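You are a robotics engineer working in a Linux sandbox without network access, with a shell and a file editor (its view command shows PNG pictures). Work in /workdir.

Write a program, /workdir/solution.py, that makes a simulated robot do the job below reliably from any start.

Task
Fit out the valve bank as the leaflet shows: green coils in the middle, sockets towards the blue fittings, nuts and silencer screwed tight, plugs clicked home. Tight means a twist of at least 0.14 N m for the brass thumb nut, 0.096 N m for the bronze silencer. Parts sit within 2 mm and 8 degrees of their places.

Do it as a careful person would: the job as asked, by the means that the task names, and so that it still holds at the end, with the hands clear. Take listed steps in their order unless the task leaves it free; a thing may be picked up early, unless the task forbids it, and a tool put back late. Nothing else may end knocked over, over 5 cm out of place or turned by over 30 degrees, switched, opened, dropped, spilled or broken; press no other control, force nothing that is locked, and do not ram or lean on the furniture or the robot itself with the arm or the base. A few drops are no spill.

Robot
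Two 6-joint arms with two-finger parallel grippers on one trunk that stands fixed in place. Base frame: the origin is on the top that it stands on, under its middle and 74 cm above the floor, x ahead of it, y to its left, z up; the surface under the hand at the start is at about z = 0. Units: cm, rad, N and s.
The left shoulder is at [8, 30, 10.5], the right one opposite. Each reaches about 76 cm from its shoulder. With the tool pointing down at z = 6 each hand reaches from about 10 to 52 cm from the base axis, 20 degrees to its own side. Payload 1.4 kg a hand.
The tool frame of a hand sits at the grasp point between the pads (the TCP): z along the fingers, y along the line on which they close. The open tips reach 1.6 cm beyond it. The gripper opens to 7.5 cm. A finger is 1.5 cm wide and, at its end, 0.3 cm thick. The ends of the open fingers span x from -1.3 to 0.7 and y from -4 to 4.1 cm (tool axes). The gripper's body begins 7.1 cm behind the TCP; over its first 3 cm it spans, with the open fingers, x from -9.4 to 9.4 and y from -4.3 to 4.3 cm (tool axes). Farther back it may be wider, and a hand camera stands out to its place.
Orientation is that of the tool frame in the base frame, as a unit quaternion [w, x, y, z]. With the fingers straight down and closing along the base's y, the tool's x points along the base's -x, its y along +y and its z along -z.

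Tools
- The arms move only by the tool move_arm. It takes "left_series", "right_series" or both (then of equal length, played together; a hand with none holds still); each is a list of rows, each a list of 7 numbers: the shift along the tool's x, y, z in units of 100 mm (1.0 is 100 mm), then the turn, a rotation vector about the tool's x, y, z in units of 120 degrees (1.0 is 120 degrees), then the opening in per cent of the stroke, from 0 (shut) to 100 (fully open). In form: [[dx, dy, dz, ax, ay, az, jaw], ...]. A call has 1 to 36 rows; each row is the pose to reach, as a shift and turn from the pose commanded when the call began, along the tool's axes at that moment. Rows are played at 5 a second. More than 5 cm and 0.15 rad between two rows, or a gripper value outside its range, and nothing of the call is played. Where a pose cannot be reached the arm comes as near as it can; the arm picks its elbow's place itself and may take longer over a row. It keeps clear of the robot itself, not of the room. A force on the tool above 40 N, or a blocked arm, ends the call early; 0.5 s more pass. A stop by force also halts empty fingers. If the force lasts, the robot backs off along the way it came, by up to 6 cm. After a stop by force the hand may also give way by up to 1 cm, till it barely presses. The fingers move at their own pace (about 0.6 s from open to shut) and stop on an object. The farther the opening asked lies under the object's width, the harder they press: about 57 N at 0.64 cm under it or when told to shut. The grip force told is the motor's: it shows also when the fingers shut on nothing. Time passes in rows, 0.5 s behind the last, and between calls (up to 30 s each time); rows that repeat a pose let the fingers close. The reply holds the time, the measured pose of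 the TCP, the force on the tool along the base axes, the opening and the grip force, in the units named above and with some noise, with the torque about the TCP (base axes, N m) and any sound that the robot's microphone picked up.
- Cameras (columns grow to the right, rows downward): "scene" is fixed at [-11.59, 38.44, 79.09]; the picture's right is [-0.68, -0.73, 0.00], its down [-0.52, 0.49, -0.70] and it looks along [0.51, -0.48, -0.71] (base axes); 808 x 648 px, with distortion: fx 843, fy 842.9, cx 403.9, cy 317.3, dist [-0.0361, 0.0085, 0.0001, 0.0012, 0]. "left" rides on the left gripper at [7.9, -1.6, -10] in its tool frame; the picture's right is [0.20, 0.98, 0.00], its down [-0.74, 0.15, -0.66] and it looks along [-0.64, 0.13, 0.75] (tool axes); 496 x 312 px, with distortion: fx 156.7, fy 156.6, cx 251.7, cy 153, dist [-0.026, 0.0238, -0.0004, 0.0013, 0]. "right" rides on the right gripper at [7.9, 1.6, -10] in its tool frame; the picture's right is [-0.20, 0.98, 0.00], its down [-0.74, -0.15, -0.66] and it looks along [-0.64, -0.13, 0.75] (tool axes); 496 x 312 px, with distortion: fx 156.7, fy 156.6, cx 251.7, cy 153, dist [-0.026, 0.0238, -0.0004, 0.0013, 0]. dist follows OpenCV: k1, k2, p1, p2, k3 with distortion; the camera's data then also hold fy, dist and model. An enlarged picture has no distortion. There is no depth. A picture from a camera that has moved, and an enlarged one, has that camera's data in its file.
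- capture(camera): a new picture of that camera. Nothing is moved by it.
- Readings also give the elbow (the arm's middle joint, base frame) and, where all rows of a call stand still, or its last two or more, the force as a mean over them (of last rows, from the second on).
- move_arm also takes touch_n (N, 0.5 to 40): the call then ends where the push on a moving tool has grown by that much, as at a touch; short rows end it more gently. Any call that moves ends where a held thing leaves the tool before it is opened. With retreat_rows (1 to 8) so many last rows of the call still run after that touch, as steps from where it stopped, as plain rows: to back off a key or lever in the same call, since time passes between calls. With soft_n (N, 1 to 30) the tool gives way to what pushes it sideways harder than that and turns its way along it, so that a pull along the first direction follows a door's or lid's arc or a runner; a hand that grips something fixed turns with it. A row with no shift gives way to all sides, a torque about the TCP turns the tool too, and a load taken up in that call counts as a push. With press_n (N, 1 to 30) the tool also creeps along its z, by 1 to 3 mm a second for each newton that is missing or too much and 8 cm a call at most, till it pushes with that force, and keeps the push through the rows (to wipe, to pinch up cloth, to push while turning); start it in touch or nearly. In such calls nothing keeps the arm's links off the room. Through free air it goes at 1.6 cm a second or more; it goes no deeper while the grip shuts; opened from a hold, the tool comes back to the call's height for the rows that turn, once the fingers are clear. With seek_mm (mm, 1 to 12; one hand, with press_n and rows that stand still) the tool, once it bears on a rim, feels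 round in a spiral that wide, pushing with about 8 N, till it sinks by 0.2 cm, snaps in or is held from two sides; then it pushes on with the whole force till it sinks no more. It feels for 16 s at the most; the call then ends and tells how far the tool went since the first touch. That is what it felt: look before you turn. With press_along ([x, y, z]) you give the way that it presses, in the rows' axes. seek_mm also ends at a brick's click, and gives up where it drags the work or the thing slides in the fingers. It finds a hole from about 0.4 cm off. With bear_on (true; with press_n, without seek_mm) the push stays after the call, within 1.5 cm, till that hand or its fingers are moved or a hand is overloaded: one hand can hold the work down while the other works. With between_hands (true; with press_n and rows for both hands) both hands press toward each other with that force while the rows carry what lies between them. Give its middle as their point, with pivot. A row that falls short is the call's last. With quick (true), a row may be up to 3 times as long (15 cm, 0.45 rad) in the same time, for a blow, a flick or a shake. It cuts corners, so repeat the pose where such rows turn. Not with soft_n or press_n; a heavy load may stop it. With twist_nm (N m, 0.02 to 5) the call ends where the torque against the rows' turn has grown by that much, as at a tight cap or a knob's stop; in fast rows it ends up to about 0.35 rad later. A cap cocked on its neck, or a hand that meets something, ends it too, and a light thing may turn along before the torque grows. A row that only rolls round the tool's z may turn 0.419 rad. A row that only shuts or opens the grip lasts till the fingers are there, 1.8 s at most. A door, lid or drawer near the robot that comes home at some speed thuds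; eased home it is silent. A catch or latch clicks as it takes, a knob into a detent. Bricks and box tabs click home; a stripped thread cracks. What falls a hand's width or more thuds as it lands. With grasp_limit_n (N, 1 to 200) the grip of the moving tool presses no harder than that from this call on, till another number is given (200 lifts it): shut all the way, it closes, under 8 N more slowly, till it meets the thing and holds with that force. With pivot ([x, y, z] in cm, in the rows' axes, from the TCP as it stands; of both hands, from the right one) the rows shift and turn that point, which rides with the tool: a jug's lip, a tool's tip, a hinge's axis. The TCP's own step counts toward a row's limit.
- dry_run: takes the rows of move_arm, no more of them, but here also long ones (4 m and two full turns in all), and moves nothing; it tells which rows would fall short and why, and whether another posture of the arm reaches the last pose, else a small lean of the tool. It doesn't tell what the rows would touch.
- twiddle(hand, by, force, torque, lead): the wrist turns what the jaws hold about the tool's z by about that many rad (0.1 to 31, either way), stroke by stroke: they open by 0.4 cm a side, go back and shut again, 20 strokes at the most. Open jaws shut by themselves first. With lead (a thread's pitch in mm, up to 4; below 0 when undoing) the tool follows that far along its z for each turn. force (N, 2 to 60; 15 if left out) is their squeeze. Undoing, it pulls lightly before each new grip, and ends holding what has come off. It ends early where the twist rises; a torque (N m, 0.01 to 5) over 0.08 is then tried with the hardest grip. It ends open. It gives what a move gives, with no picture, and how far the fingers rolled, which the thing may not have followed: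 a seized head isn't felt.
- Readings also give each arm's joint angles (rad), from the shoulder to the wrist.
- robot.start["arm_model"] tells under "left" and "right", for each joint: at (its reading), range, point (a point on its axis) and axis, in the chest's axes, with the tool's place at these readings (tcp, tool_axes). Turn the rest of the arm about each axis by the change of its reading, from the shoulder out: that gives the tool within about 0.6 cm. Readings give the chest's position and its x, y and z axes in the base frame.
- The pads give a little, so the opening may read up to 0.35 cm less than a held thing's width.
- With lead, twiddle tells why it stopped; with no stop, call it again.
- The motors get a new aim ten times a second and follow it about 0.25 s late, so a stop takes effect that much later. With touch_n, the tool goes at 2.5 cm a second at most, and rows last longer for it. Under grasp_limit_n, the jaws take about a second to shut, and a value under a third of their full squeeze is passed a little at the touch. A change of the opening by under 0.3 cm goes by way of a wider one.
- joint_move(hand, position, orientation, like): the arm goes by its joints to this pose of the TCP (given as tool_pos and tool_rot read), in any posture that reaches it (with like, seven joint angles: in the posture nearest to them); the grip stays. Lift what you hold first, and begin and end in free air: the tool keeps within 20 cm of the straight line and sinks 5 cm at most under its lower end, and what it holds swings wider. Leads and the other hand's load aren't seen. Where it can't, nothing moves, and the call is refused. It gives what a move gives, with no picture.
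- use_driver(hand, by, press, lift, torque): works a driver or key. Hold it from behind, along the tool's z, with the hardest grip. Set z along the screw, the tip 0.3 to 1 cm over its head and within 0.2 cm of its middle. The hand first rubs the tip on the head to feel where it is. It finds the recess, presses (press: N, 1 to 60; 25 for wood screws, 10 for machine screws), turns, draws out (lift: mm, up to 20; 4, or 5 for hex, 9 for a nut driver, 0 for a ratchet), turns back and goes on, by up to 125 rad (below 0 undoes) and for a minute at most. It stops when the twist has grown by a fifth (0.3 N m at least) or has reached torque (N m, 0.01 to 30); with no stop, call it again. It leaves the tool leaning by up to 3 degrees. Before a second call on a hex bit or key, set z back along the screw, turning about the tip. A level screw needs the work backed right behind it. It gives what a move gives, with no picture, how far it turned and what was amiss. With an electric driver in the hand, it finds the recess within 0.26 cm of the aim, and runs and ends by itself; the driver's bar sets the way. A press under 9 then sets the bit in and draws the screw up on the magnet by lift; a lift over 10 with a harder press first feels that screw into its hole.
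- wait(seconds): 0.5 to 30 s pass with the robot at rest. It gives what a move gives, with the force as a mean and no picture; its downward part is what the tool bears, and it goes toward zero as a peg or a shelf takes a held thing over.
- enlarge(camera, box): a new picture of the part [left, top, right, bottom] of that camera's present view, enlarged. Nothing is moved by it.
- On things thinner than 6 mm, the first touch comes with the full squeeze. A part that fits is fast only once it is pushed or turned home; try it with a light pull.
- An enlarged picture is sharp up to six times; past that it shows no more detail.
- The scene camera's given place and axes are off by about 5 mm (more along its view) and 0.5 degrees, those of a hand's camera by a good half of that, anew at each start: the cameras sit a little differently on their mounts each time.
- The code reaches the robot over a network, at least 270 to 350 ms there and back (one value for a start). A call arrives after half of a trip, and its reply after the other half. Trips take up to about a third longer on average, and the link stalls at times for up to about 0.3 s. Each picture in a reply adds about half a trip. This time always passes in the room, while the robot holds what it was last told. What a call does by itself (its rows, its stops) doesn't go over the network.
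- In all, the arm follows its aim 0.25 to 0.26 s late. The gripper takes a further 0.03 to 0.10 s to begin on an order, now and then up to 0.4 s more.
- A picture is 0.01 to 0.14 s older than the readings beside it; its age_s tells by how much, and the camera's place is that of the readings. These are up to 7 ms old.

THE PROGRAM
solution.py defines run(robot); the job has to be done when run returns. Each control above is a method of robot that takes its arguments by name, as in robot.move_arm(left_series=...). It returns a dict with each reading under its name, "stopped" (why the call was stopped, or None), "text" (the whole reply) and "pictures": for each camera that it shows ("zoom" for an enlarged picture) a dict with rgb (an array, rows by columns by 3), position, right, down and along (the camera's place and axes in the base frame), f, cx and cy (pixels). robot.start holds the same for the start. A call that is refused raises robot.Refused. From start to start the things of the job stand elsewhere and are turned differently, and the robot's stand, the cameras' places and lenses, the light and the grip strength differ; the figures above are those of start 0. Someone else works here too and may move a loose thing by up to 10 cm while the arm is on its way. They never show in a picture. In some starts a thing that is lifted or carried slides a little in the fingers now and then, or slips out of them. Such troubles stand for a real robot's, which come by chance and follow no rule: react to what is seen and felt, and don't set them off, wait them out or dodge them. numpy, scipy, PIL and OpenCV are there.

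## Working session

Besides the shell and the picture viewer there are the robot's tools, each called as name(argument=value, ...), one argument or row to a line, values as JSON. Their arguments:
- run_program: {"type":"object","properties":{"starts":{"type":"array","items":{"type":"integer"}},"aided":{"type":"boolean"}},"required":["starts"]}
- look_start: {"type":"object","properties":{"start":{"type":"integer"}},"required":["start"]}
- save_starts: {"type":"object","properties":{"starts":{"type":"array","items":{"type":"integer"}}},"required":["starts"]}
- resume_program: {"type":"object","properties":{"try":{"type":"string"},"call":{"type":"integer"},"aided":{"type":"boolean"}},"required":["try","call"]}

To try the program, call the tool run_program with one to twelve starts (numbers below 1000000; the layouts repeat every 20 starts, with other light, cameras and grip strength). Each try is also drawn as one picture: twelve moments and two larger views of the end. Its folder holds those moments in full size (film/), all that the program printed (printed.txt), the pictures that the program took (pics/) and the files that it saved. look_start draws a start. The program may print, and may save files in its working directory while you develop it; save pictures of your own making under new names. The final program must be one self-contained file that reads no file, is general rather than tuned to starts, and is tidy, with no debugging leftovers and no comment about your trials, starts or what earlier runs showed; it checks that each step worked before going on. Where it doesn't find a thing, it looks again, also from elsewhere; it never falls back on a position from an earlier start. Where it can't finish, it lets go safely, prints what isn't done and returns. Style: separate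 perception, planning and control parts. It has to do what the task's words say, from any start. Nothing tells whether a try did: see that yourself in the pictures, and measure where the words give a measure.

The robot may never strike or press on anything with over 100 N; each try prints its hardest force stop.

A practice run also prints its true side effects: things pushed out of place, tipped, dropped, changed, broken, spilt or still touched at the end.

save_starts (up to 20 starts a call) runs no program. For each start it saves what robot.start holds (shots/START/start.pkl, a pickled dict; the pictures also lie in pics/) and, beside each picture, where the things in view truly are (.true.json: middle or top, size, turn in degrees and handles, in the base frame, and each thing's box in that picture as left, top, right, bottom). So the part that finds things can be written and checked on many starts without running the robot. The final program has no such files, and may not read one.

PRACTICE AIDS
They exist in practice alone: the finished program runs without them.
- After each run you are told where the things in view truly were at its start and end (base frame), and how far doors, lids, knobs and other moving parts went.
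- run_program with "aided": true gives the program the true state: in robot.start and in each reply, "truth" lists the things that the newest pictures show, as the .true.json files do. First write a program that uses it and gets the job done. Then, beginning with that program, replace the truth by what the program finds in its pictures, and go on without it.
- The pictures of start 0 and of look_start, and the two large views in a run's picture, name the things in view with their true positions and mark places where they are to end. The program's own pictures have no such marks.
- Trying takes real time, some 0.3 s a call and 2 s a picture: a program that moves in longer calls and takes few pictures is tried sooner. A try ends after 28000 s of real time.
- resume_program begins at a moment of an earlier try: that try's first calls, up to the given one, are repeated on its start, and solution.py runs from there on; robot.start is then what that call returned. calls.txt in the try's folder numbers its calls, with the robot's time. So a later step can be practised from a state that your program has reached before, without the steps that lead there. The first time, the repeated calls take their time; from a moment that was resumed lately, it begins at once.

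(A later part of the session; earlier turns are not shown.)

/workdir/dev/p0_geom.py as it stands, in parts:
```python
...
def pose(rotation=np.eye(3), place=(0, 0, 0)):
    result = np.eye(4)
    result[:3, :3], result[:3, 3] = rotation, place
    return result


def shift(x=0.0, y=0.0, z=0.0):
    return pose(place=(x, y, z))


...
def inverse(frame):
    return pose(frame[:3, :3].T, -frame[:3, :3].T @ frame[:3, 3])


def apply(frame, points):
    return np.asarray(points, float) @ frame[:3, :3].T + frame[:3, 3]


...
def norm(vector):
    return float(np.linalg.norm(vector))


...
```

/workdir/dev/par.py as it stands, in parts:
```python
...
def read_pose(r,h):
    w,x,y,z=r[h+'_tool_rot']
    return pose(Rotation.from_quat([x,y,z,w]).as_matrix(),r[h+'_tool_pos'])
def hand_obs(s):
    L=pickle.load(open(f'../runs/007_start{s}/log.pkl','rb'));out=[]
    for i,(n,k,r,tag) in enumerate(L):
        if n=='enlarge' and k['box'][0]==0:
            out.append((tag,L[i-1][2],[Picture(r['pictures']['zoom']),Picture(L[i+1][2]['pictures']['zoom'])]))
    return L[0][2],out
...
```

```bash
cd /workdir; cat dev/par.py dev/base.py dev/ex4.py
```

```text
# parametric models, for measuring only
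exec(open('p0_geom.py').read()+open('p1_shape.py').read()+open('p2_fit.py').read())
import pickle,json,glob
np.set_printoptions(precision=2,suppress=True,linewidth=170)
MAN=dict(top=3.9,hx=3.75,hy=13.0,sx=1.72,s0=10.4,pitch=5.2,sr=.5,sh=2.85,tr=.4,th=3.95,tip=4.1,tipr=.3,px=1.68,py=-10.65,pr=.53,
 rx0=-2.05,rx1=-.85,ry=1.73,rw=.17,rh=.35,lx0=-2.7,lx1=-1.5,ly0=-12.45,ly1=-8.45,fz=3.2,fr=.55,f1=.85,f2=1.25,br=.57,fh=.3,
 frx=4.65,fry=13.9,frz=2.4,bx0=-7.5,bx1=18.5,by=27.5,bz=1.5,kx0=-7.0,kx1=-5.3,ky=4.5)
def manifold(p):
    g=type('P',(),p);s=Shape(.25)
    s.prism(rectangle(-g.hx,g.hx,-g.hy,g.hy,1.5),rectangle(-g.hx,g.hx,-g.hy,g.hy,g.top),None,'upper',.52)
    for i in range(4):
        y=g.s0-i*g.pitch;F=shift(g.sx,y,g.top)
        s.turned([(g.sr,0),(g.sr,g.sh)],None,[0],F)
        s.turned([(g.tr,g.sh+.15),(g.tr,g.th),(g.tipr,g.tip)],None,[2],F)
        for k in(-1,1):
            c=y+k*g.ry
            s.solid([[x,c+a,g.top+b] for x in(g.rx0,g.rx1) for a,b in((-g.rw,0),(g.rw,0),(0,g.rh))])
            for a in(-g.rw,g.rw): s.line([g.rx0,c+a,g.top],[g.rx1,c+a,g.top],.27)
            s.line([g.rx0,c-g.rw,g.top],[g.rx0,c+g.rw,g.top])
            s.line([g.rx1,c-g.rw,g.top],[g.rx1,c,g.top+g.rh]);s.line([g.rx1,c+g.rw,g.top],[g.rx1,c,g.top+g.rh])
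        F=shift(-g.hx,y,g.fz)@spin([0,-np.pi/2,0])
        s.turned([(g.fr,0),(g.fr,g.f1)],None,[],F);s.turned([(g.br,g.f1),(g.br,g.f2)],None,[0,1],F);s.circle(g.fh,g.f2,F)
    s.circle(g.pr,g.top,shift(g.px,g.py));s.loop(rectangle(g.lx0,g.lx1,g.ly0,g.ly1,g.top),.27)
    s.prism(rectangle(-g.frx,g.frx,-g.fry,g.fry,1.5),rectangle(-g.frx,g.frx,-g.fry,g.fry,g.frz),None,'upper',.8)
    s.prism(rectangle(g.bx0,g.bx1,-g.by,g.by,0),rectangle(g.bx0,g.bx1,-g.by,g.by,g.bz),None,'upper',1.0)
    s.loop(rectangle(g.kx0,g.kx1,-g.ky,g.ky,1.5),.4)
    return s.finish()
def draw(pic,items,k=1,hiders=(),gam=1):
    im=cv2.resize(np.uint8(255*(pic.rgb[...,::-1]/255.)**gam),None,fx=k,fy=k,interpolation=cv2.INTER_CUBIC)
    for sh,fr in items:
        P,T=seen_lines(sh,fr,hiders)
        a=(pic.project(apply(fr,P-.04*T))+.5)*k-.5;b=(pic.project(apply(fr,P+.04*T))+.5)*k-.5
        for u,v in zip(a,b):
            if abs(u).max()<5000: cv2.line(im,tuple((u*16).astype(int)),tuple((v*16).astype(int)),(255,0,255),1,cv2.LINE_AA,4)
    return im
def bundle(build,par,free,obs,sig=(3,2,1.5,1,1),prior=.3):
    """obs: [frame, pictures, hiders]; refines frames and dims"""
    par=dict(par);p0=dict(par)
    for sg in sig:
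        base=build(par);alts=[];
        for k in free:
            for e in(1e-5,-1e-5):
                a=build({**par,k:par[k]+e})
                if len(a.points)==len(base.points) and len(a.limbs)==len(base.limbs): break
            alts.append((a,e))
        n=len(free);H=np.eye(n)/prior**2;b=np.array([(p0[k]-par[k])/prior**2 for k in free]);keep=[];sup=[]
        for o in obs:
            fr,pics,hid=o[:3];eye=inverse(fr)[:3,3];P,T=base.outline(eye)
            S=seen_lines(base,fr,hid)[0];ss={tuple(x) for x in S};vis=np.array([tuple(x) in ss for x in P])
            dP=[(a.outline(eye)[0]-P)/e for a,e in alts];A=np.zeros((n+6,n+6));g=np.zeros(n+6)
            for pic in pics:
                px,nn,us=image_lines(pic,fr,P,T);us&=vis
                if not us.any():continue
                off,tr=find_edges(pic,px[us],nn[us],sg);pl=apply(fr,P[us]);nn=nn[us]
                sl=np.c_[nn,-np.sum(nn*pl[:,:2],1)/pl[:,2]]*pic.focal/pl[:,2:]
                J=np.c_[np.array([np.sum(sl*(d[us]@fr[:3,:3].T),1) for d in dP]).T.reshape(len(sl),n),sl,np.cross(pl-fr[:3,3],sl)]
                w=tr/(1+(off/(.75*sg))**2)**2;A+=J.T@(J*w[:,None]);g+=J.T@(w*off);sup+=list(tr*np.exp(-.5*(off/.9)**2))
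            I=o[4] if len(o)>3 else spread(2,10);A[n:,n:]+=I
            if len(o)>3: g[n:]+=I@gap(o[3],fr)
            Ci=np.linalg.inv(A[n:,n:]);H+=A[:n,:n]-A[:n,n:]@Ci@A[n:,:n];b+=g[:n]-A[:n,n:]@Ci@g[n:];keep.append((Ci,A[n:,:n],g[n:]))
        d=np.linalg.solve(H,b) if n else np.zeros(0)
        for k,x in zip(free,d): par[k]+=x
        for o,(Ci,B,g) in zip(obs,keep): o[0]=nudge(o[0],Ci@(g-B@d))
    sd=np.sqrt(np.diag(np.linalg.inv(H)))
    print('support %.2f'%np.mean(sup),' '.join('%s=%.3f%s'%(k,par[k],'?' if s>.02 else '') for k,s in zip(free,sd)))
    return par
def read_pose(r,h):
    w,x,y,z=r[h+'_tool_rot']
    return pose(Rotation.from_quat([x,y,z,w]).as_matrix(),r[h+'_tool_pos'])
def hand_obs(s):
    L=pickle.load(open(f'../runs/007_start{s}/log.pkl','rb'));out=[]
    for i,(n,k,r,tag) in enumerate(L):
        if n=='enlarge' and k['box'][0]==0:
            out.append((tag,L[i-1][2],[Picture(r['pictures']['zoom']),Picture(L[i+1][2]['pictures']['zoom'])]))
    return L[0][2],out
FIN=dict(xf=.7,xt=.7,tip=1.6,xb=-.6,xw=-5.0,top=-6.2,t0=.3,t1=.9,z1=-1.8,t2=2.5,y0=0,y2=0)
def fingers(p,w):
    g=type('P',(),p);s=Shape(.2)
    for k in(-1,1):
        def lev(z,t):
            a=(g.tip-z)/(g.tip-g.top);xf=g.xf+a*(g.xt-g.xf);xb=g.xb+a*(g.xw-g.xb);y=w/2+g.y0+a*g.y2
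            return np.array([[xf,k*y,z],[xf,k*(y+t),z],[xb,k*(y+t),z],[xb,k*y,z]])
        A,B,C=lev(g.tip,g.t0),lev(g.z1,g.t1),lev(g.top,g.t2)
        s.prism(A,B,None,'sides',.25);s.prism(B,C,None,'sides',.3);s.loop(A,.11);s.line(C[0],C[1],.3)
    return s.finish()
def nominal_mount(h):
    k=1 if h=='left' else -1
    return pose(Rotation.from_matrix(np.array([[.2*k,.98,0],[-.74,.15*k,-.66],[-.64,.13*k,.75]]).T).as_matrix(),[7.9,-1.6*k,-10])
COIL=dict(hy=1.5,x0=-1.65,x1=1.6,h=3.0,rr=.93,hr=.55,sx=-3.2,sh=1.3,sy=1.5,xe=-4.8,rg=1.35,rh=1.55,pk=.8,ph=1.1,lx=1.15,l0=1.05,l1=2.05)
def coil(p):
    g=type('P',(),p);s=Shape(.2)
    s.prism(rectangle(g.x0,g.x1,-g.hy,g.hy,0),rectangle(g.x0,g.x1,-g.hy,g.hy,g.h),None)
    s.circle(g.rr,g.h);s.circle(g.hr,g.h)
    lo,up=rectangle(g.xe,g.x0,-g.sy,g.sy,0),rectangle(g.xe,g.x0,-g.sy,g.sy,g.sh);rg=square(g.rg,g.rh,g.sx);pk=square(g.pk,g.ph,g.sx);pb=square(g.pk,0,g.sx)
    for i in range(4):
        j=[i,(i+1)%4];s.solid(np.vstack([lo[j],up[j],rg[j],pk[j],pb[j]]))
    s.loop(lo);s.loop(up);s.loop(rg);s.loop(pk)
    for i in(0,3): s.line(lo[i],up[i])
    for k in(-1,1): s.loop(np.array([[-g.lx,k*g.hy,g.l0],[g.lx,k*g.hy,g.l0],[g.lx,k*g.hy,g.l1],[-g.lx,k*g.hy,g.l1]]))
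    return s.finish()
PLUG=dict(hw=1.05,z0=.9,z1=3.3,sw=.75,ch=.15,cw=.6,lr=.28,top=3.4)
def plug(p):
    g=type('P',(),p);s=Shape(.16)
    s.prism(square(g.hw,g.z0),square(g.hw,g.z1));s.prism(square(g.sw,g.ch),square(g.sw,g.z0),None,'lower sides');s.prism(square(g.cw,0),square(g.sw,g.ch),None,'lower')
    s.turned([(g.lr,g.z1),(g.lr,g.top)],None,[1])
    return s.finish()
NUT=dict(r=1.1,h=1.2,tr=.85,top=1.4,hr=.42)
def nut(p):
    g=type('P',(),p);s=Shape(.16)
    s.turned([(g.r,0),(g.r,g.h),(g.tr,g.top)],None,[0,1,2]);s.circle(g.hr,0)
    return s.finish()
SIL=dict(tr=.45,r0=.35,z0=.81,z1=1.45,hr=1.03,dr=.8,dh=3.35,d2=.7,top=3.6)
def sil(p):
    g=type('P',(),p);s=Shape(.16)
    s.turned([(g.r0,0),(g.tr,.12),(g.tr,g.z0)],None,[0]);s.prism(ring(g.hr,g.z0,6),ring(g.hr,g.z1,6));s.turned([(g.dr,g.z1),(g.dr,g.dh),(g.d2,g.top)],None,[0,2])
    return s.finish()
import numpy as np, cv2, pickle, time
from scipy.spatial.transform import Rotation as Rot
def rv(v): return Rot.from_rotvec(np.asarray(v,float)).as_matrix()
def logr(R): return Rot.from_matrix(R).as_rotvec()
def pose(R=np.eye(3),p=(0,0,0)):
    T=np.eye(4);T[:3,:3]=R;T[:3,3]=p;return T
def inv(T): return pose(T[:3,:3].T,-T[:3,:3].T@T[:3,3])
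DOWN=np.diag([-1.,1,-1])
def down(p,yaw=0,pitch=0,roll=0):
    return pose(rv([0,0,np.radians(yaw)])@rv([0,np.radians(pitch),0])@rv([np.radians(roll),0,0])@DOWN,p)
def read_pose(r,h):
    w,x,y,z=r[h+'_tool_rot']
    return pose(Rot.from_quat([x,y,z,w]).as_matrix(),r[h+'_tool_pos'])
def quat(T):
    x,y,z,w=Rot.from_matrix(T[:3,:3]).as_quat();return [float(w),float(x),float(y),float(z)]
class Kin:
    J=[0,1,3,4,5,6]
    def __init__(s,start,h):
        m=start['arm_model'][h];c=np.array(start['chest position'])
        s.q0=np.array(m['at'])[s.J];s.lim=np.array(m['range'])[s.J]
        s.pt=np.array(m['point'])[s.J]+c;s.ax=np.array(m['axis'])[s.J];s.ax/=np.linalg.norm(s.ax,axis=1)[:,None]
        s.T0=pose(Rot.from_matrix(np.array(m['tool_axes']).T).as_matrix(),np.array(m['tcp'])+c)
    def fk(s,q,jac=False):
        T=np.eye(4);A=[];P=[]
        for i in range(6):
            A.append(T[:3,:3]@s.ax[i]);P.append(T[:3,:3]@s.pt[i]+T[:3,3])
            R=cv2.Rodrigues(s.ax[i]*(q[i]-s.q0[i]))[0];T=T@pose(R,s.pt[i]-R@s.pt[i])
        T=T@s.T0
        if not jac: return T
        A=np.array(A);P=np.array(P)
        return T,np.vstack([np.cross(A,T[:3,3]-P).T,A.T]),P
    def ik(s,T,q=None):
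        q=s.q0.copy() if q is None else q.copy()
        W=np.array([1,1,1,15,15,15.])
        for it in range(60):
            F,J,_=s.fk(q,True)
            e=np.r_[T[:3,3]-F[:3,3],logr(T[:3,:3]@F[:3,:3].T)]*W
            if np.abs(e).max()<1e-3:break
            J=J*W[:,None]
            d=np.linalg.solve(J.T@J+0.05*np.eye(6),J.T@e)
            q=np.clip(q+d*min(1,0.4/np.abs(d).max()),s.lim[:,0],s.lim[:,1])
        return q,np.linalg.norm(e)
import json
def proj(p,X):
    d=np.asarray(X,float)-p['position'];z=d@p['along']
    return np.array([p['cx']+p['f']*(d@p['right'])/z,p['cy']+p['f']*(d@p['down'])/z]),z
def run(robot):
    out=[];truth={}
    def note(r):
        for t in r.get('truth',[]): truth[(t['name'],tuple(np.round(t['centre'])))]=t
    note(robot.start)
    sc=robot.enlarge(camera='scene',box=[0,0,808,648])['pictures']['zoom']
    T=list(truth.values())
    b=[t for t in T if t['name']=='valve board'] 
    c=np.array(b[0]['centre']) if b else np.array([t for t in T if 'grey work' in t['name']][0]['centre'])+[2.1,44.6,0]
    for h,s in(('left',1),('right',-1)):
        for k,P in enumerate((down([35,s*28,16],0,-10),down([c[0]-2,c[1]+s*17,14],0,-5),down([c[0]-14,c[1]+s*17,15.5],0,-3))):
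            try: r=robot.joint_move(hand=h,position=[float(x) for x in P[:3,3]],orientation=quat(P))
            except robot.Refused as e: print(h,k,'refused');continue
            w=robot.enlarge(camera=h,box=[0,0,496,312]);note(w);w=w['pictures']['zoom'];zs=[];done=[]
            for t in list(truth.values()):
                if k==0 or 'work' in t['name'] or t['name'].startswith('valve') or (t['centre'][1]-c[1])*s<0 or (t['centre'][0]>c[0]-3)!=(k==1):continue
                u,z=proj(w,t['centre'])
                if z<1 or not(0<u[0]<496 and 0<u[1]<312):continue
                hw=max(42,156*8/z);hh=hw*312/496;u=np.clip(u,[hw,hh],[496-hw,312-hh])
                zs.append(robot.enlarge(camera=h,box=[int(u[0]-hw),int(u[1]-hh),int(u[0]+hw),int(u[1]+hh)])['pictures']['zoom'])
            out.append((h,r,w,zs))
    st=dict(robot.start);st.pop('pictures')
    pickle.dump((st,sc,c,list(truth.values()),out),open('log.pkl','wb'))
```

View /workdir/start0/pics/000_scene.png

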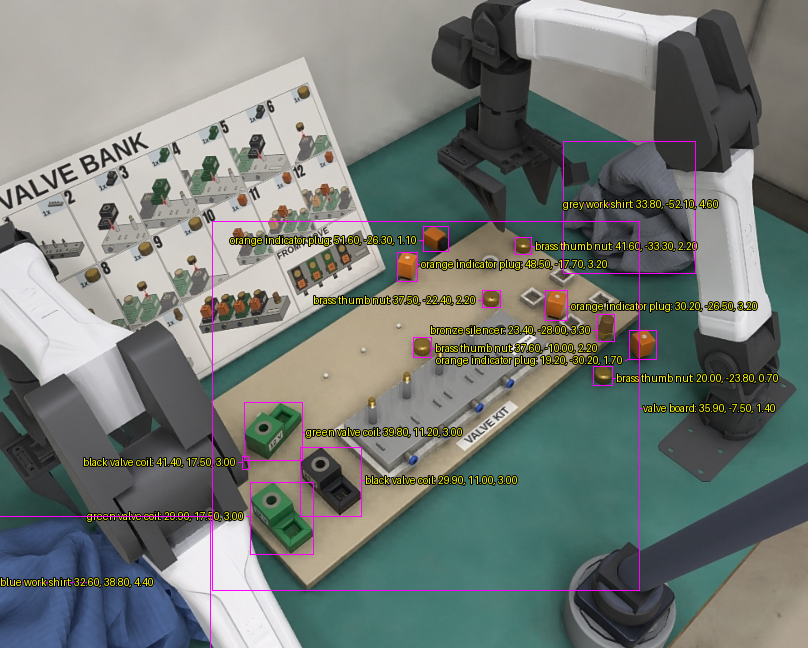

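```bash
cd /workdir; python3 - <<'E'
import json,glob,numpy as np
for s in range(20):
    T={}
    for f in glob.glob(f'shots/{s}/pics/*.true.json'):
        d=json.load(open(f))
        d=d if isinstance(d,list) else d.get('things',d)
        for t in d: T[(t['name'],tuple(np.round(t['centre'])))]=t
    T=list(T.values())
    b=[t for t in T if t['name']=='valve board']
    print(s,'board',b[0]['centre'][:2] if b else None,end=' | ')
    for t in sorted(T,key=lambda t:t['name'][::-1]):
        n=t['name']
        if 'shirt' in n or 'board' in n: continue
        k={'green valve coil':'G','black valve coil':'K','brass thumb nut':'N','orange indicator plug':'P','bronze silencer':'S'}.get(n,n)
        c=t['centre'];print('%s(%.0f,%.0f,%.1f%s%s)'%(k,c[0],c[1],c[2],(' y%d'%t['yaw']) if k in 'GK' else '',(' T%d'%t['tilt']) if t.get('tilt',0)>5 else ''),end=' ')
    print()
E
cat shots/2/pics/000_scene.true.json | head -c 900
```

```text
0 board [35.9, -7.5] | P(30,-26,3.2) P(48,-18,3.2) P(52,-26,1.1 T90) P(19,-30,1.7) K(30,11,3.0 y-90) K(41,18,3.0 y-90) G(30,18,3.0 y-90) G(40,11,3.0 y15) S(23,-28,3.3) N(38,-10,2.2) N(20,-24,0.7) N(38,-22,2.2) N(42,-33,2.2) 
1 board [35.9, 2.5] | P(36,-28,1.1 T90) P(24,-27,1.7) P(38,7,3.2) P(31,-21,3.2) K(30,21,3.0 y-90) K(45,29,3.0 y39) G(30,28,3.0 y-90) G(41,21,3.0 y-90) S(40,12,3.3) N(47,-2,2.2) N(39,-9,2.2) N(37,2,2.2) N(43,-24,2.2) 
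2 board None | P(36,-27,3.2) P(18,-22,3.2) P(20,-34,1.1 T90) P(43,-28,3.2) K(25,16,3.0 y-90) K(43,29,1.5 y71 T90) G(16,24,1.5 y-2) G(41,16,3.0 y149) S(26,-21,3.3) valve leaflet(57,-7,13.3) N(40,-17,2.2) N(33,22,2.2) N(41,-10,2.2) N(35,4,2.2) 
3 board None | P(48,-6,3.2) P(24,-28,1.7) P(48,-29,1.1 T90) P(31,-23,3.2) K(30,21,3.0 y-90) K(41,28,3.0 y-90) G(25,29,3.0 y144) G(41,21,3.0 y-90) S(20,-14,1.8) valve leaflet(62,15,13.3) N(43,4,2.2) N(50,-17,0.7) N(39,-23,2.2) N(41,13,2.2) 
4 board [35.9, 12.5] | valve manifold(30,12,4.8) P(34,-10,3.2) P(48,-5,3.2) P(46,5,3.2) P(43,-18,1.1 T90) K(30,31,3.0 y-90) K(41,39,3.0 y-15) G(28,37,3.0 y150) G(41,31,3.0 y-90) S(37,-1,3.3) N(50,18,1.1 T90) N(39,8,2.2) N(38,19,2.2) N(20,-18,0.7) 
5 board [35.9, 12.5] | valve manifold(30,12,4.8) P(37,-18,1.1 T90) P(21,-14,1.7) P(44,-9,3.2) P(40,-11,3.2) K(28,30,3.0 y102) K(47,38,3.0 y178) G(28,38,3.0 y-170) G(45,25,3.0 y-65) S(26,-16,1.8) N(38,24,2.2) N(40,-5,2.2) N(18,-5,0.7) N(40,7,2.2) 
6 board [35.9, 7.5] | valve manifold(30,8,4.8) P(48,-15,3.2) P(42,-22,1.7) P(28,-24,1.1 T90) P(38,9,3.2) K(30,26,3.0 y-90) K(41,32,3.0 y-90) G(30,32,3.0 y-90) G(41,26,3.0 y-90) S(43,-16,3.3) N(49,32,2.2) N(37,18,2.2) N(27,-8,2.2) N(39,-18,2.2) 
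7 board [35.9, 2.5] | P(36,-26,1.7) P(20,-18,1.7) P(29,-28,1.1 T90) P(24,-27,1.7) K(30,21,3.0 y-90) K(41,28,3.0 y-90) G(28,28,3.0 y-70) G(41,21,3.0 y-90) S(28,-16,3.4) N(48,26,2.2) N(43,-21,2.2) N(21,-14,0.7) N(38,-11,2.2) 
8 board [35.9, 2.5] | P(40,-24,3.2) P(38,-20,3.2) P(23,-17,3.2) P(48,-6,3.2) K(30,21,3.0 y-90) K(41,28,3.0 y-90) G(30,28,3.0 y-90) G(41,21,3.0 y-90) S(45,-24,3.3) N(51,-21,0.7) N(39,-5,2.2) N(38,10,2.2) N(47,-16,2.2) 
9 board [30.9, 2.5] | P(33,-8,3.2) P(13,-22,1.7) P(19,-16,3.2) P(32,10,3.2) K(23,20,3.0 y-109) K(44,25,3.0 y24) G(25,28,3.0 y-90) G(36,21,3.0 y-90) S(40,-20,3.3) N(44,32,0.7) N(37,-12,2.2) N(36,6,2.2) N(39,1,2.2) 
10 board [35.9, -7.5] | P(42,-15,3.2) P(22,-39,1.1 T90) P(45,-34,3.2) P(33,-39,1.3 T74) K(30,11,3.0 y-90) K(41,18,3.0 y-90) G(26,18,3.0 y104) G(45,11,3.0 y-173) S(49,-27,3.3) N(52,17,0.7) N(31,-25,2.2) N(37,-3,2.2) N(38,-25,2.2) 
11 board [35.9, 2.5] | P(24,-17,3.2) P(45,-13,3.2) P(40,4,3.2) P(48,-27,1.1 T90) K(30,21,3.0 y-90) K(48,28,3.0 y-110) G(30,28,3.0 y-90) G(47,11,3.0 y-22) S(45,-3,3.3) N(20,-8,0.7) N(40,16,2.2) N(34,-27,0.7) N(20,-18,0.7) 
12 board [30.9, -2.5] | P(46,-24,1.7) P(15,-19,1.1 T90) P(16,-31,1.7) P(34,-26,3.2) K(25,16,3.0 y-90) K(36,22,3.0 y-90) G(21,24,3.0 y92) G(42,14,3.0 y173) S(34,3,3.3) N(44,5,2.2) N(44,-15,2.2) N(41,-6,2.2) N(34,-11,2.2) 
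13 board [30.9, 2.5] | valve manifold(25,2,4.8) P(22,-28,1.7) P(39,-28,1.1 T90) P(38,-1,3.2) K(25,21,3.0 y-90) K(34,28,3.0 y-173) G(25,28,3.0 y-90) G(36,21,3.0 y-90) S(36,-28,1.8) N(41,14,2.2) N(33,-1,2.2) N(41,-5,2.2) N(35,-23,2.2) 
14 board [35.9, 2.5] | P(44,-4,3.2) P(48,-9,3.2) P(36,-19,3.2) P(37,-14,3.2) K(30,21,3.0 y-90) K(40,27,3.0 y-125) G(30,28,3.0 y-90) G(41,21,3.0 y-90) S(38,8,3.3) N(49,2,2.2) N(41,-14,2.2) N(42,-24,2.2) N(46,-17,2.2) 
15 board [30.9, 7.5] | valve manifold(25,8,4.8) P(30,-8,3.2) P(44,-20,3.2) P(14,-12,1.1 T90) K(25,26,3.0 y-90) K(35,32,3.0 y33) G(20,34,3.0 y-48) G(36,26,3.0 y-90) S(41,-13,3.3) valve leaflet(58,8,13.3) N(33,1,2.2) N(46,2,1.1 T90) N(44,-8,2.2) N(36,-4,2.2) 
16 board [30.9, 7.5] | valve manifold(25,8,4.8) P(42,-15,3.2) P(22,-14,3.2) P(33,-2,3.2) P(39,-19,3.2) K(25,26,3.0 y-90) K(36,34,3.0 y140) G(25,32,3.0 y-90) G(36,26,3.0 y-90) S(18,-21,1.8) N(35,4,2.2) N(45,-6,1.2 T43) N(26,-9,2.2) N(23,-22,0.7) 
17 board [30.9, -2.5] | P(15,-26,1.1 T90) P(33,-22,3.2) P(15,-20,1.1 T90) P(29,-18,3.2) K(25,16,3.0 y-90) K(36,22,3.0 y-90) G(23,24,3.0 y-55) G(40,13,3.0 y131) S(47,-19,0.9 T94) N(33,1,2.2) N(34,-13,2.2) N(41,-26,2.2) N(26,-24,2.2) 
18 board [35.9, 2.5] | P(35,-20,3.2) P(19,-16,1.1 T90) P(20,-27,1.1 T90) P(47,-22,3.2) K(26,20,3.0 y-73) K(41,28,3.0 y-90) G(30,28,3.0 y-90) G(41,21,3.0 y-90) S(42,-21,3.3) N(47,-8,2.2) N(38,-5,2.2) N(40,-15,2.2) N(34,-14,2.2) 
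19 board [35.9, 2.5] | P(33,-20,3.2) P(46,-17,3.2) P(51,-12,1.3 T69) P(20,-19,1.1 T90) K(30,21,3.0 y-90) K(40,27,3.0 y-155) G(30,28,3.0 y-90) G(41,21,3.0 y-90) S(39,-10,3.3) N(49,28,2.2) N(45,-11,2.2) N(21,-12,0.7) N(37,15,2.2) 
{"time_s": 0.0, "things": [{"name": "black valve coil", "centre": [24.9, 16.0, 3.0], "size": [3.0, 6.4, 3.0], "yaw": -90.0, "tilt": 0, "foot_top_z": [1.5, 4.5], "box": [283, 266, 310, 315]}, {"name": "green valve coil", "centre": [16.0, 24.2, 1.5], "size": [3.0, 6.4, 3.0], "yaw": -2.0, "tilt": 0, "foot_top_z": [0.0, 3.0], "box": [208, 330, 258, 360]}, {"name": "green valve coil", "centre": [40.6, 15.9, 3.0], "size": [3.0, 6.4, 3.0], "yaw": 149.0, "tilt": 0, "foot_top_z": [1.5, 4.5], "box": [289, 174, 334, 215]}, {"name": "black valve coil", "centre": [43.4, 28.6, 1.5], "size": [3.0, 6.4, 3.0], "yaw": 71.0, "tilt": 90, "foot_top_z": [0.0, 3.0], "box": [222, 149, 248, 195]}, {"name": "brass thumb nut", "centre": [39.6, -16.6, 2.2], "size": [2.2, 2.2, 1.4], "yaw": -141.0, "tilt": 0, "foot_top_z": [1.5, 2.9], "box": [513, 214, 530, 230]}, {"name": "brass thumb nut", "centre": [32.6, 22.2, 2.
```

```bash
cd /workdir/dev; python3 - <<'E'
import pickle,cv2,numpy as np
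rows=[]
for s in (2,4):
    st,sc,c,T,out=pickle.load(open(f'../runs/008_start{s}/log.pkl','rb'))
    ims=[o[2]['rgb'][...,::-1] for o in out]
    while len(ims)<6: ims.append(ims[0]*0)
    rows+=[np.hstack(ims[:3]),np.hstack(ims[3:])]
cv2.imwrite('../v/a.png',np.vstack(rows))
E
```

```text
(no output)
```

View /workdir/v/a.png

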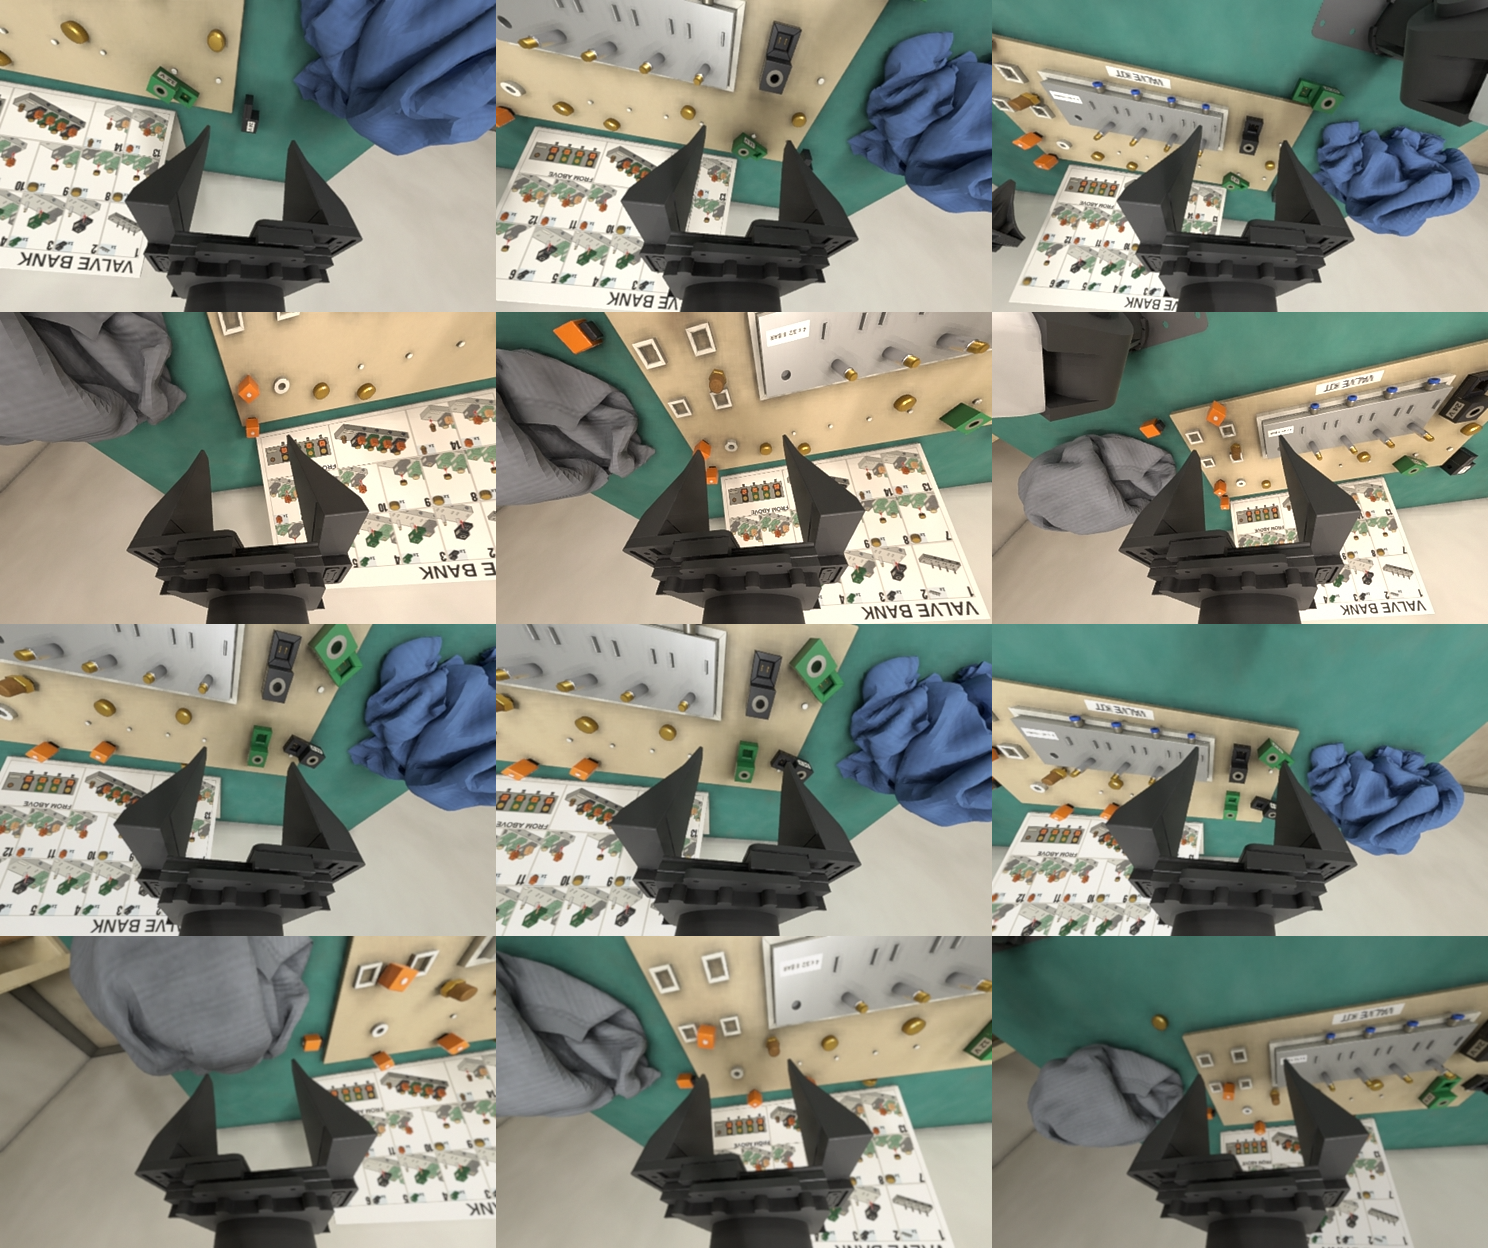

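```bash
cd /workdir/dev; python3 - <<'E'
import pickle,cv2,numpy as np
np.set_printoptions(precision=3,suppress=True,linewidth=170)
for s in (0,7):
    st=pickle.load(open(f'../shots/{s}/start.pkl','rb'))
    for h in ('left','right') if s==0 else ('left',):
        print(s,h,st['arm_model'][h],st['chest position'],st[h+'_tool_pos'],st[h+'_tool_rot'])
ims=[]
rng=np.random.default_rng(1)
for s in (0,2,4,10,13,16,17,19):
    st,sc,c,T,out=pickle.load(open(f'../runs/008_start{s}/log.pkl','rb'))
    zs=[z for o in out for z in o[3]]
    for i in rng.permutation(len(zs))[:6]:
        ims.append(cv2.resize(zs[i]['rgb'][...,::-1],(248,156),interpolation=cv2.INTER_AREA))
cv2.imwrite('../v/a.png',np.vstack([np.hstack(ims[i:i+6]) for i in range(0,48,6)]))
E
```

```text
0 left {'at': [0.00716, 0.44715, 0.0, 1.32505, 1.38422, 1.56399, 0.00663], 'range': [[-2.58309, 3.01942], [-1.53589, 2.05949], [0.0, 0.0], [0.03491, 3.05433], [-1.53589, 1.53589], [0.03491, 3.10669], [-2.05949, 2.05949]], 'point': [[6.0, 30.0, -4.09], [8.0, 29.98, 0.0], [8.0, 29.98, 0.0], [19.42, 29.9, 23.81], [44.62, 29.72, 24.79], [48.46, 29.7, 17.33], [44.46, 29.7, 13.86]], 'axis': [[0.0, 0.0, -1.0], [0.0072, 1.0, 0.0], [0.0, 0.0, 0.0], [0.0072, 1.0, 0.0], [0.0072, 1.0, 0.0], [0.9999, -0.0072, -0.0147], [0.0147, 0.0066, 0.9999]], 'slides': [False, False, False, False, False, False, False], 'tcp': [39.87, 29.62, 0.82], 'tool_axes': [[-0.9999, 0.0006, 0.0147], [0.0005, 1.0, -0.0066], [-0.0147, -0.0066, -0.9999]]} [0.02, 0.01, 10.48] [39.85, 29.61, 11.32] [-0.007, 0.0, 1.0, -0.003]
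0 right {'at': [0.00628, 0.46391, 0.0, 1.27461, 1.43867, 1.56486, 0.00611], 'range': [[-2.58309, 3.01942], [-1.53589, 2.05949], [0.0, 0.0], [0.03491, 3.05433], [-1.53589, 1.53589], [0.03491, 3.10669], [-2.05949, 2.05949]], 'point': [[6.0, -30.0, -4.09], [8.0, -29.99, 0.0], [8.0, -29.99, 0.0], [19.81, -29.91, 23.61], [44.97, -29.75, 25.44], [48.65, -29.73, 17.9], [44.58, -29.74, 14.51]], 'axis': [[0.0, 0.0, 1.0], [-0.0062, 1.0, 0.0], [0.0, 0.0, 0.0], [-0.0062, 1.0, 0.0], [-0.0062, 1.0, 0.0], [-0.9993, -0.0062, 0.0358], [-0.0358, 0.0058, -0.9993]], 'slides': [False, False, False, False, False, False, False], 'tcp': [39.71, -29.66, 1.58], 'tool_axes': [[-0.9994, -0.0001, 0.0358], [0.0001, 1.0, 0.0058], [-0.0358, 0.0058, -0.9993]]} [0.02, 0.01, 10.48] [39.7, -29.65, 12.08] [-0.018, 0.0, 1.0, 0.003]
7 left {'at': [0.0075, 0.4482, 0.0, 1.34216, 1.36031, 1.56451, 0.00593], 'range': [[-2.58309, 3.01942], [-1.53589, 2.05949], [0.0, 0.0], [0.03491, 3.05433], [-1.53589, 1.53589], [0.03491, 3.10669], [-2.05949, 2.05949]], 'point': [[6.0, 30.0, -4.09], [8.0, 29.98, 0.0], [8.0, 29.98, 0.0], [19.44, 29.9, 23.8], [44.66, 29.71, 24.32], [48.54, 29.68, 16.88], [44.56, 29.69, 13.39]], 'axis': [[0.0, 0.0, -1.0], [0.0075, 1.0, 0.0], [0.0, 0.0, 0.0], [0.0075, 1.0, 0.0], [0.0075, 1.0, 0.0], [0.9999, -0.0075, -0.009], [0.0091, 0.0062, 0.9999]], 'slides': [False, False, False, False, False, False, False], 'tcp': [40.04, 29.61, 0.33], 'tool_axes': [[-1.0, 0.0015, 0.0091], [0.0014, 1.0, -0.0062], [-0.0091, -0.0062, -0.9999]]} [-0.0, -0.0, 10.5] [40.03, 29.62, 10.85] [-0.004, 0.001, 1.0, -0.003]
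```

View /workdir/v/a.png

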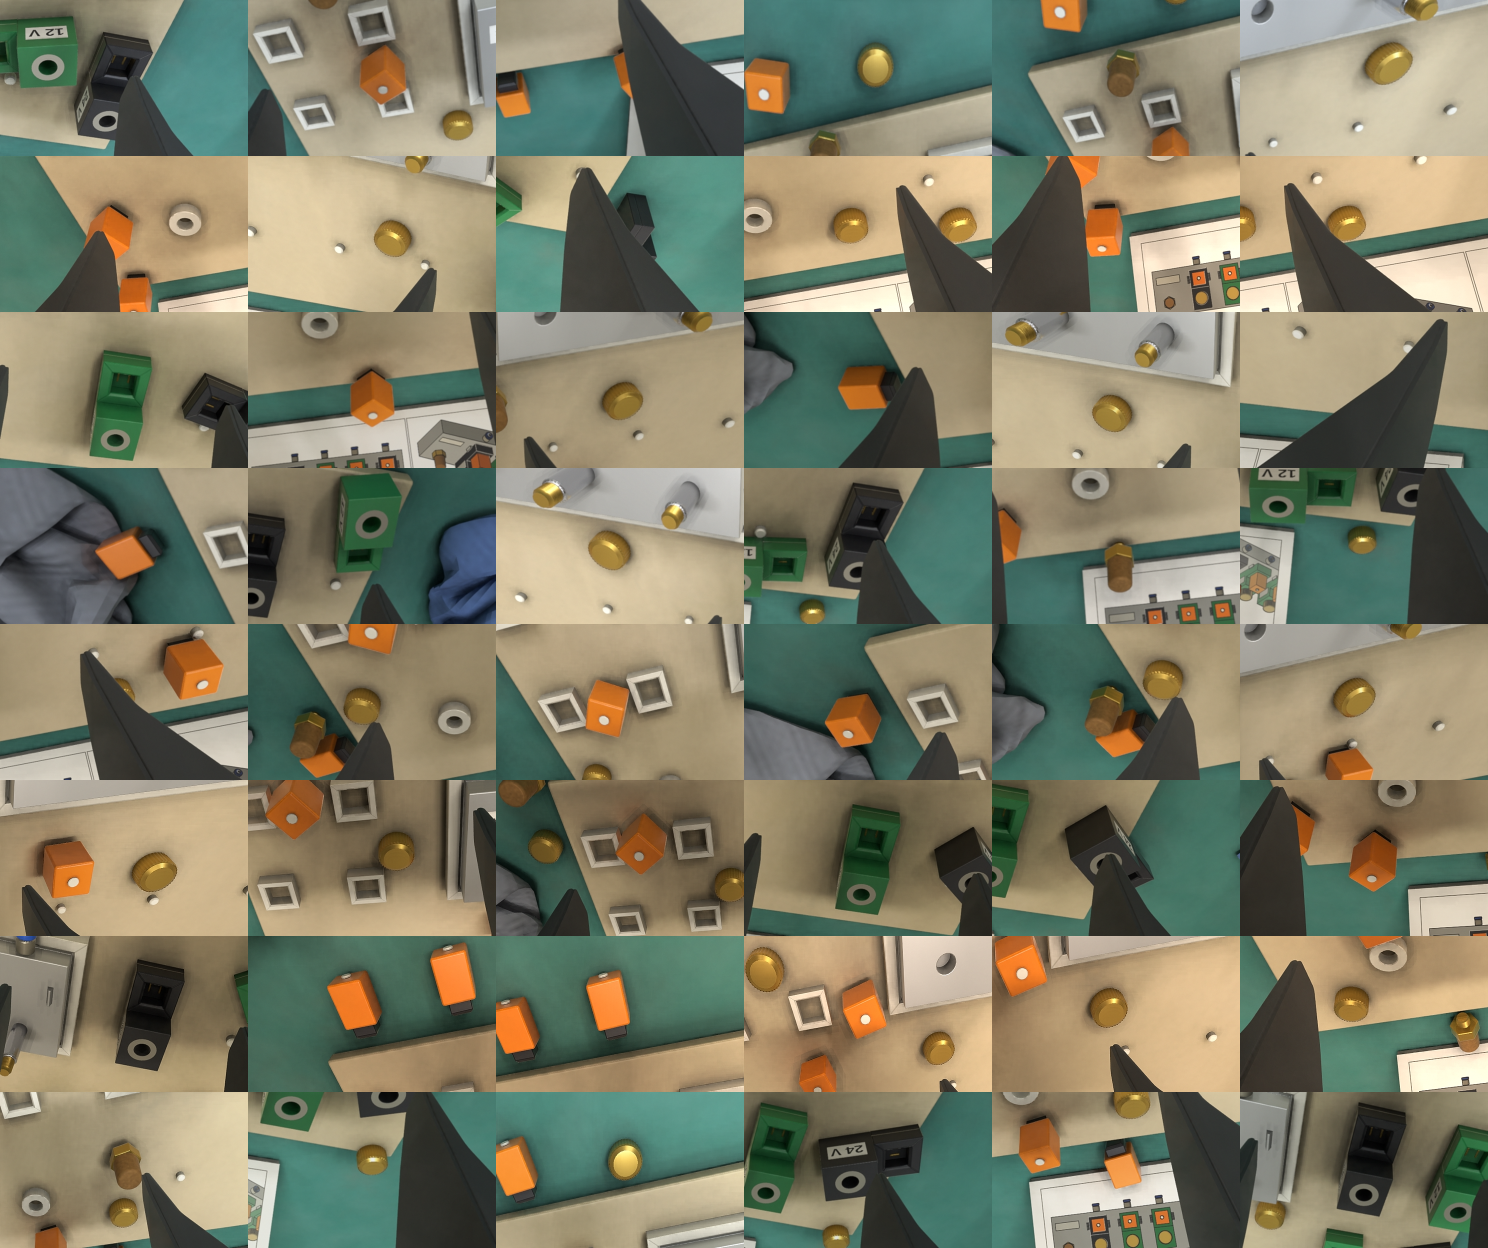

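```bash
cd /workdir/dev; cat >> p0_geom.py <<'E'


def axis_spins(axis, angles):
    """Poses that are turned about one of the coordinate axes (0, 1 or 2), one for each angle."""
    result = np.zeros(np.shape(angles) + (4, 4))
    a, b = (axis + 1) % 3, (axis + 2) % 3
    result[..., axis, axis] = result[..., 3, 3] = 1
    result[..., a, a] = result[..., b, b] = np.cos(angles)
    result[..., b, a], result[..., a, b] = np.sin(angles), -np.sin(angles)
    return result


def carry(frames, points):
    """The points as placed by each of the frames: an array of frames by points by 3."""
    return np.swapaxes(frames[..., :3, :3] @ points.T + frames[..., :3, 3:], -1, -2)
E
cat > p4_arm.py <<'E'


class Linkage:
    """An arm as its readings have it: a swivel, three pitch joints, a side tilt and a roll."""

    AXES = (2, 1, 1, 1, 0, 2)

    def __init__(self, start, side):
        model, used = start["arm_model"][side], [0, 1, 3, 4, 5, 6]
        chest = pose(np.array(start["chest axes"]).T, start["chest position"])
        points, axes = apply(chest, model["point"])[used], np.array(model["axis"])[used] @ chest[:3, :3].T
        tool = chest @ pose(Rotation.from_matrix(np.array(model["tool_axes"]).T).as_matrix(), model["tcp"])
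        wrist = points[5] + axes[5] * ((points[4] - points[5]) @ axes[5])
        self.foot = np.r_[points[0, :2], points[1, 2]]
        self.lengths = np.linalg.norm(np.diff([self.foot, *points[1:4], wrist], axis=0), axis=1)
        self.tip = -apply(inverse(tool), wrist)
        self.links = [shift(self.lengths[0]), *(shift(z=length) for length in self.lengths[1:]), shift(), shift(*self.tip)]
        here = self.solve(tool)
        signs = np.sign([axis @ frame[:3, own] for axis, frame, own in zip(axes, self.frames(here), self.AXES)])
        travel = np.array(model["range"])[used] - np.array(model["at"])[used, None]
        self.low, self.high = np.sort(here[:, None] + signs[:, None] * travel).T

    def frames(self, joints):
        """The frame behind each joint, and then the tool's."""
        frame, result = shift(*self.foot), []
        for index, (axis, link) in enumerate(zip(self.AXES, self.links)):
            result.append(frame @ axis_spins(axis, joints[..., index]))
            frame = result[-1] @ link
        return result + [frame]

    def tool(self, joints):
        return self.frames(joints)[-1]

    def solve(self, tools):
        """The joint angles for tool poses. Out of reach, the elbow comes out straight or folded, beyond its range."""
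        offset, upper, fore, hand = self.lengths
        wrist = tools[..., :3, 3] - tools[..., :3, :3] @ self.tip - self.foot
        swivel = np.arctan2(wrist[..., 1], wrist[..., 0])
        axes = axis_spins(2, -swivel) @ tools
        pitch = np.arctan2(axes[..., 0, 2], axes[..., 2, 2]) % (2 * np.pi)
        out = np.hypot(wrist[..., 0], wrist[..., 1]) - offset - hand * np.sin(pitch)
        up = wrist[..., 2] - hand * np.cos(pitch)
        elbow = np.arccos(np.clip((out ** 2 + up ** 2 - upper ** 2 - fore ** 2) / (2 * upper * fore), -1, 1))
        shoulder = np.arctan2(out, up) - np.arctan2(fore * np.sin(elbow), upper + fore * np.cos(elbow))
        return np.stack([swivel, shoulder, elbow, pitch - shoulder - elbow, -np.arcsin(np.clip(axes[..., 1, 2], -1, 1)),
                         np.arctan2(axes[..., 1, 0], axes[..., 1, 1])], axis=-1)

    def room(self, joints):
        """How far the joint that is nearest to an end of its range, or the elbow to being straight, is from it."""
        return np.minimum(np.minimum(joints - self.low, self.high - joints).min(axis=-1), joints[..., 2] - 0.3)
E
cat > t1.py <<'E'
exec(open('par.py').read()+open('p4_arm.py').read())
for s in (8,9):
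    st,obs=hand_obs(s)
    for h in ('left','right'):
        K=Linkage(st,h);print(K.lengths,K.tip,K.low,K.high)
        e=[]
        for tag,r,p in obs:
            T=read_pose(r,h);q=K.solve(T);j=np.array(r[h+'_joint angles'])[[0,1,3,4,5,6]]
            assert np.abs(K.tool(q)-T).max()<1e-6
            e.append(np.r_[q-j,q+j])
        e=np.array(e);print(e.mean(0));print(e.std(0)*1000)
E
python3 t1.py; sed -n 1,60p an8.py | head -70
```

```text
[ 2.   26.4  25.22  7.39] [ 4.4  -0.   16.63] [-3.02 -1.54 -0.21 -1.3  -1.54 -2.06] [2.58 2.06 2.81 1.78 1.54 2.06]
[-0.93  0.   -0.24  0.24 -1.61 -1.12 -0.    0.39  2.91  2.9   1.57  0.  ]
[477.58   0.67   1.18   0.8  116.04 946.29   0.66 375.51 480.87 158.11   1.03   0.96]
[ 2.   26.4  25.23  7.4 ] [ 4.4  -0.   16.63] [-2.58 -1.54 -0.21 -1.3  -1.54 -2.06] [3.02 2.06 2.81 1.78 1.54 2.06]
[ 0.   -0.   -0.24  0.24 -1.57  0.    0.77  0.76  2.48  3.01  1.61  0.85]
[   0.65    1.08    1.27    1.28    0.93    0.8   784.68  254.02  303.83  175.58  145.96 1083.61]
[ 2.   26.4  25.23  7.41] [ 4.4   0.   16.62] [-3.02 -1.54 -0.21 -1.3  -1.54 -2.06] [2.58 2.06 2.81 1.78 1.54 2.06]
[-0.93 -0.   -0.24  0.24 -1.65 -0.87  0.    0.41  2.88  2.9   1.57  0.  ]
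[448.2    0.95   1.24   1.05 169.39 639.31   0.61 356.01 508.25 162.69   1.03   1.12]
[ 2.   26.4  25.23  7.4 ] [ 4.4  -0.01 16.64] [-2.58 -1.54 -0.21 -1.3  -1.54 -2.06] [3.02 2.06 2.81 1.78 1.54 2.06]
[ 0.    0.   -0.24  0.24 -1.57  0.    0.75  0.79  2.42  3.01  1.61  0.87]
[   0.68    0.97    1.62    1.08    0.86    0.84  766.98  311.13  391.63  220.65  177.89 1220.53]
from par import *
from scipy.optimize import least_squares
G=[]
for s in(8,9,14):
  st,ob=hand_obs(s)
  for h in('left','right'):
    o=[x for x in ob if x[0]==h][:12];ms=[inverse(read_pose(r,h))@p[0].camera for _,r,p in o];m=nudge(ms[0],np.mean([gap(x,ms[0]) for x in ms],0))
    print(s,h,m[:3,3],turn_vector(m[:3,:3]),sorted({round(r[h+'_gripper_width'],2) for _,r,p in o}))
    G.append([inverse(m),inverse(m),[(r[h+'_gripper_width'],p) for _,r,p in o]])
par=dict(FIN);free=[k for k in FIN if k not in('y0',)]
for sg in(8,6,4,3,2,1.5,1,1,1):
    n=len(free);H=np.diag([1/(.03 if k in('tip','xf') else .5)**2 for k in free]);b=H@np.array([FIN[k]-par[k] for k in free]);keep=[];sup=[];cache={}
    for g in G:
        fr=g[0];A=np.zeros((n+6,n+6));gg=np.zeros(n+6)
        for w,pics in g[2]:
            wk=round(w*4/3)*3/4
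            if wk not in cache:
                base=fingers(par,wk);cache[wk]=(base,[(fingers({**par,k:par[k]+1e-5},wk).points-base.points)/1e-5 for k in free])
            base,dP=cache[wk];P,T=base.points,base.tangents;vis=~base.hides(inverse(fr)[:3,3],P)
            for pic in pics:
                px,nn,us=image_lines(pic,fr,P,T);us&=vis
                if not us.any():continue
                s_=max(1,sg*pic.focal/350)
                off,tr=find_edges(pic,px[us],nn[us],s_);pl=apply(fr,P[us]);nn=nn[us]
                sl=np.c_[nn,-np.sum(nn*pl[:,:2],1)/pl[:,2]]*pic.focal/pl[:,2:]
                J=np.c_[np.array([np.sum(sl*(d[us]@fr[:3,:3].T),1) for d in dP]).T,sl,np.cross(pl-fr[:3,3],sl)]
                wt=tr/(1+(off/(.75*s_))**2)**2*.1;A+=J.T@(J*wt[:,None]);gg+=J.T@(wt*off);sup+=list(tr*np.exp(-.5*(off/.9)**2))
        I=spread(.25,.3);A[n:,n:]+=I;gg[n:]+=I@gap(g[1],fr)
        Ci=np.linalg.inv(A[n:,n:]);H+=A[:n,:n]-A[:n,n:]@Ci@A[n:,:n];b+=gg[:n]-A[:n,n:]@Ci@gg[n:];keep.append((Ci,A[n:,:n],gg[n:]))
    d=np.linalg.solve(H,b)
    for k,x in zip(free,d):par[k]+=x
    for g,(Ci,B,gg) in zip(G,keep): g[0]=nudge(g[0],Ci@(gg-B@d))
print(np.mean(sup),{k:round(float(v),3) for k,v in par.items()})
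for g in G: e=gap(inverse(g[0]),inverse(g[1]));print(e[:3],e[3:]/DEG)
ims=[]
for gi,oi in((2,0),(3,4)):
    g=G[gi];w,pics=g[2][oi];ims.append(np.hstack([draw(p,[(fingers(par,w),g[0])],1.6,gam=.55) for p in pics]))
cv2.imwrite('../v/a.png',np.vstack(ims))
```

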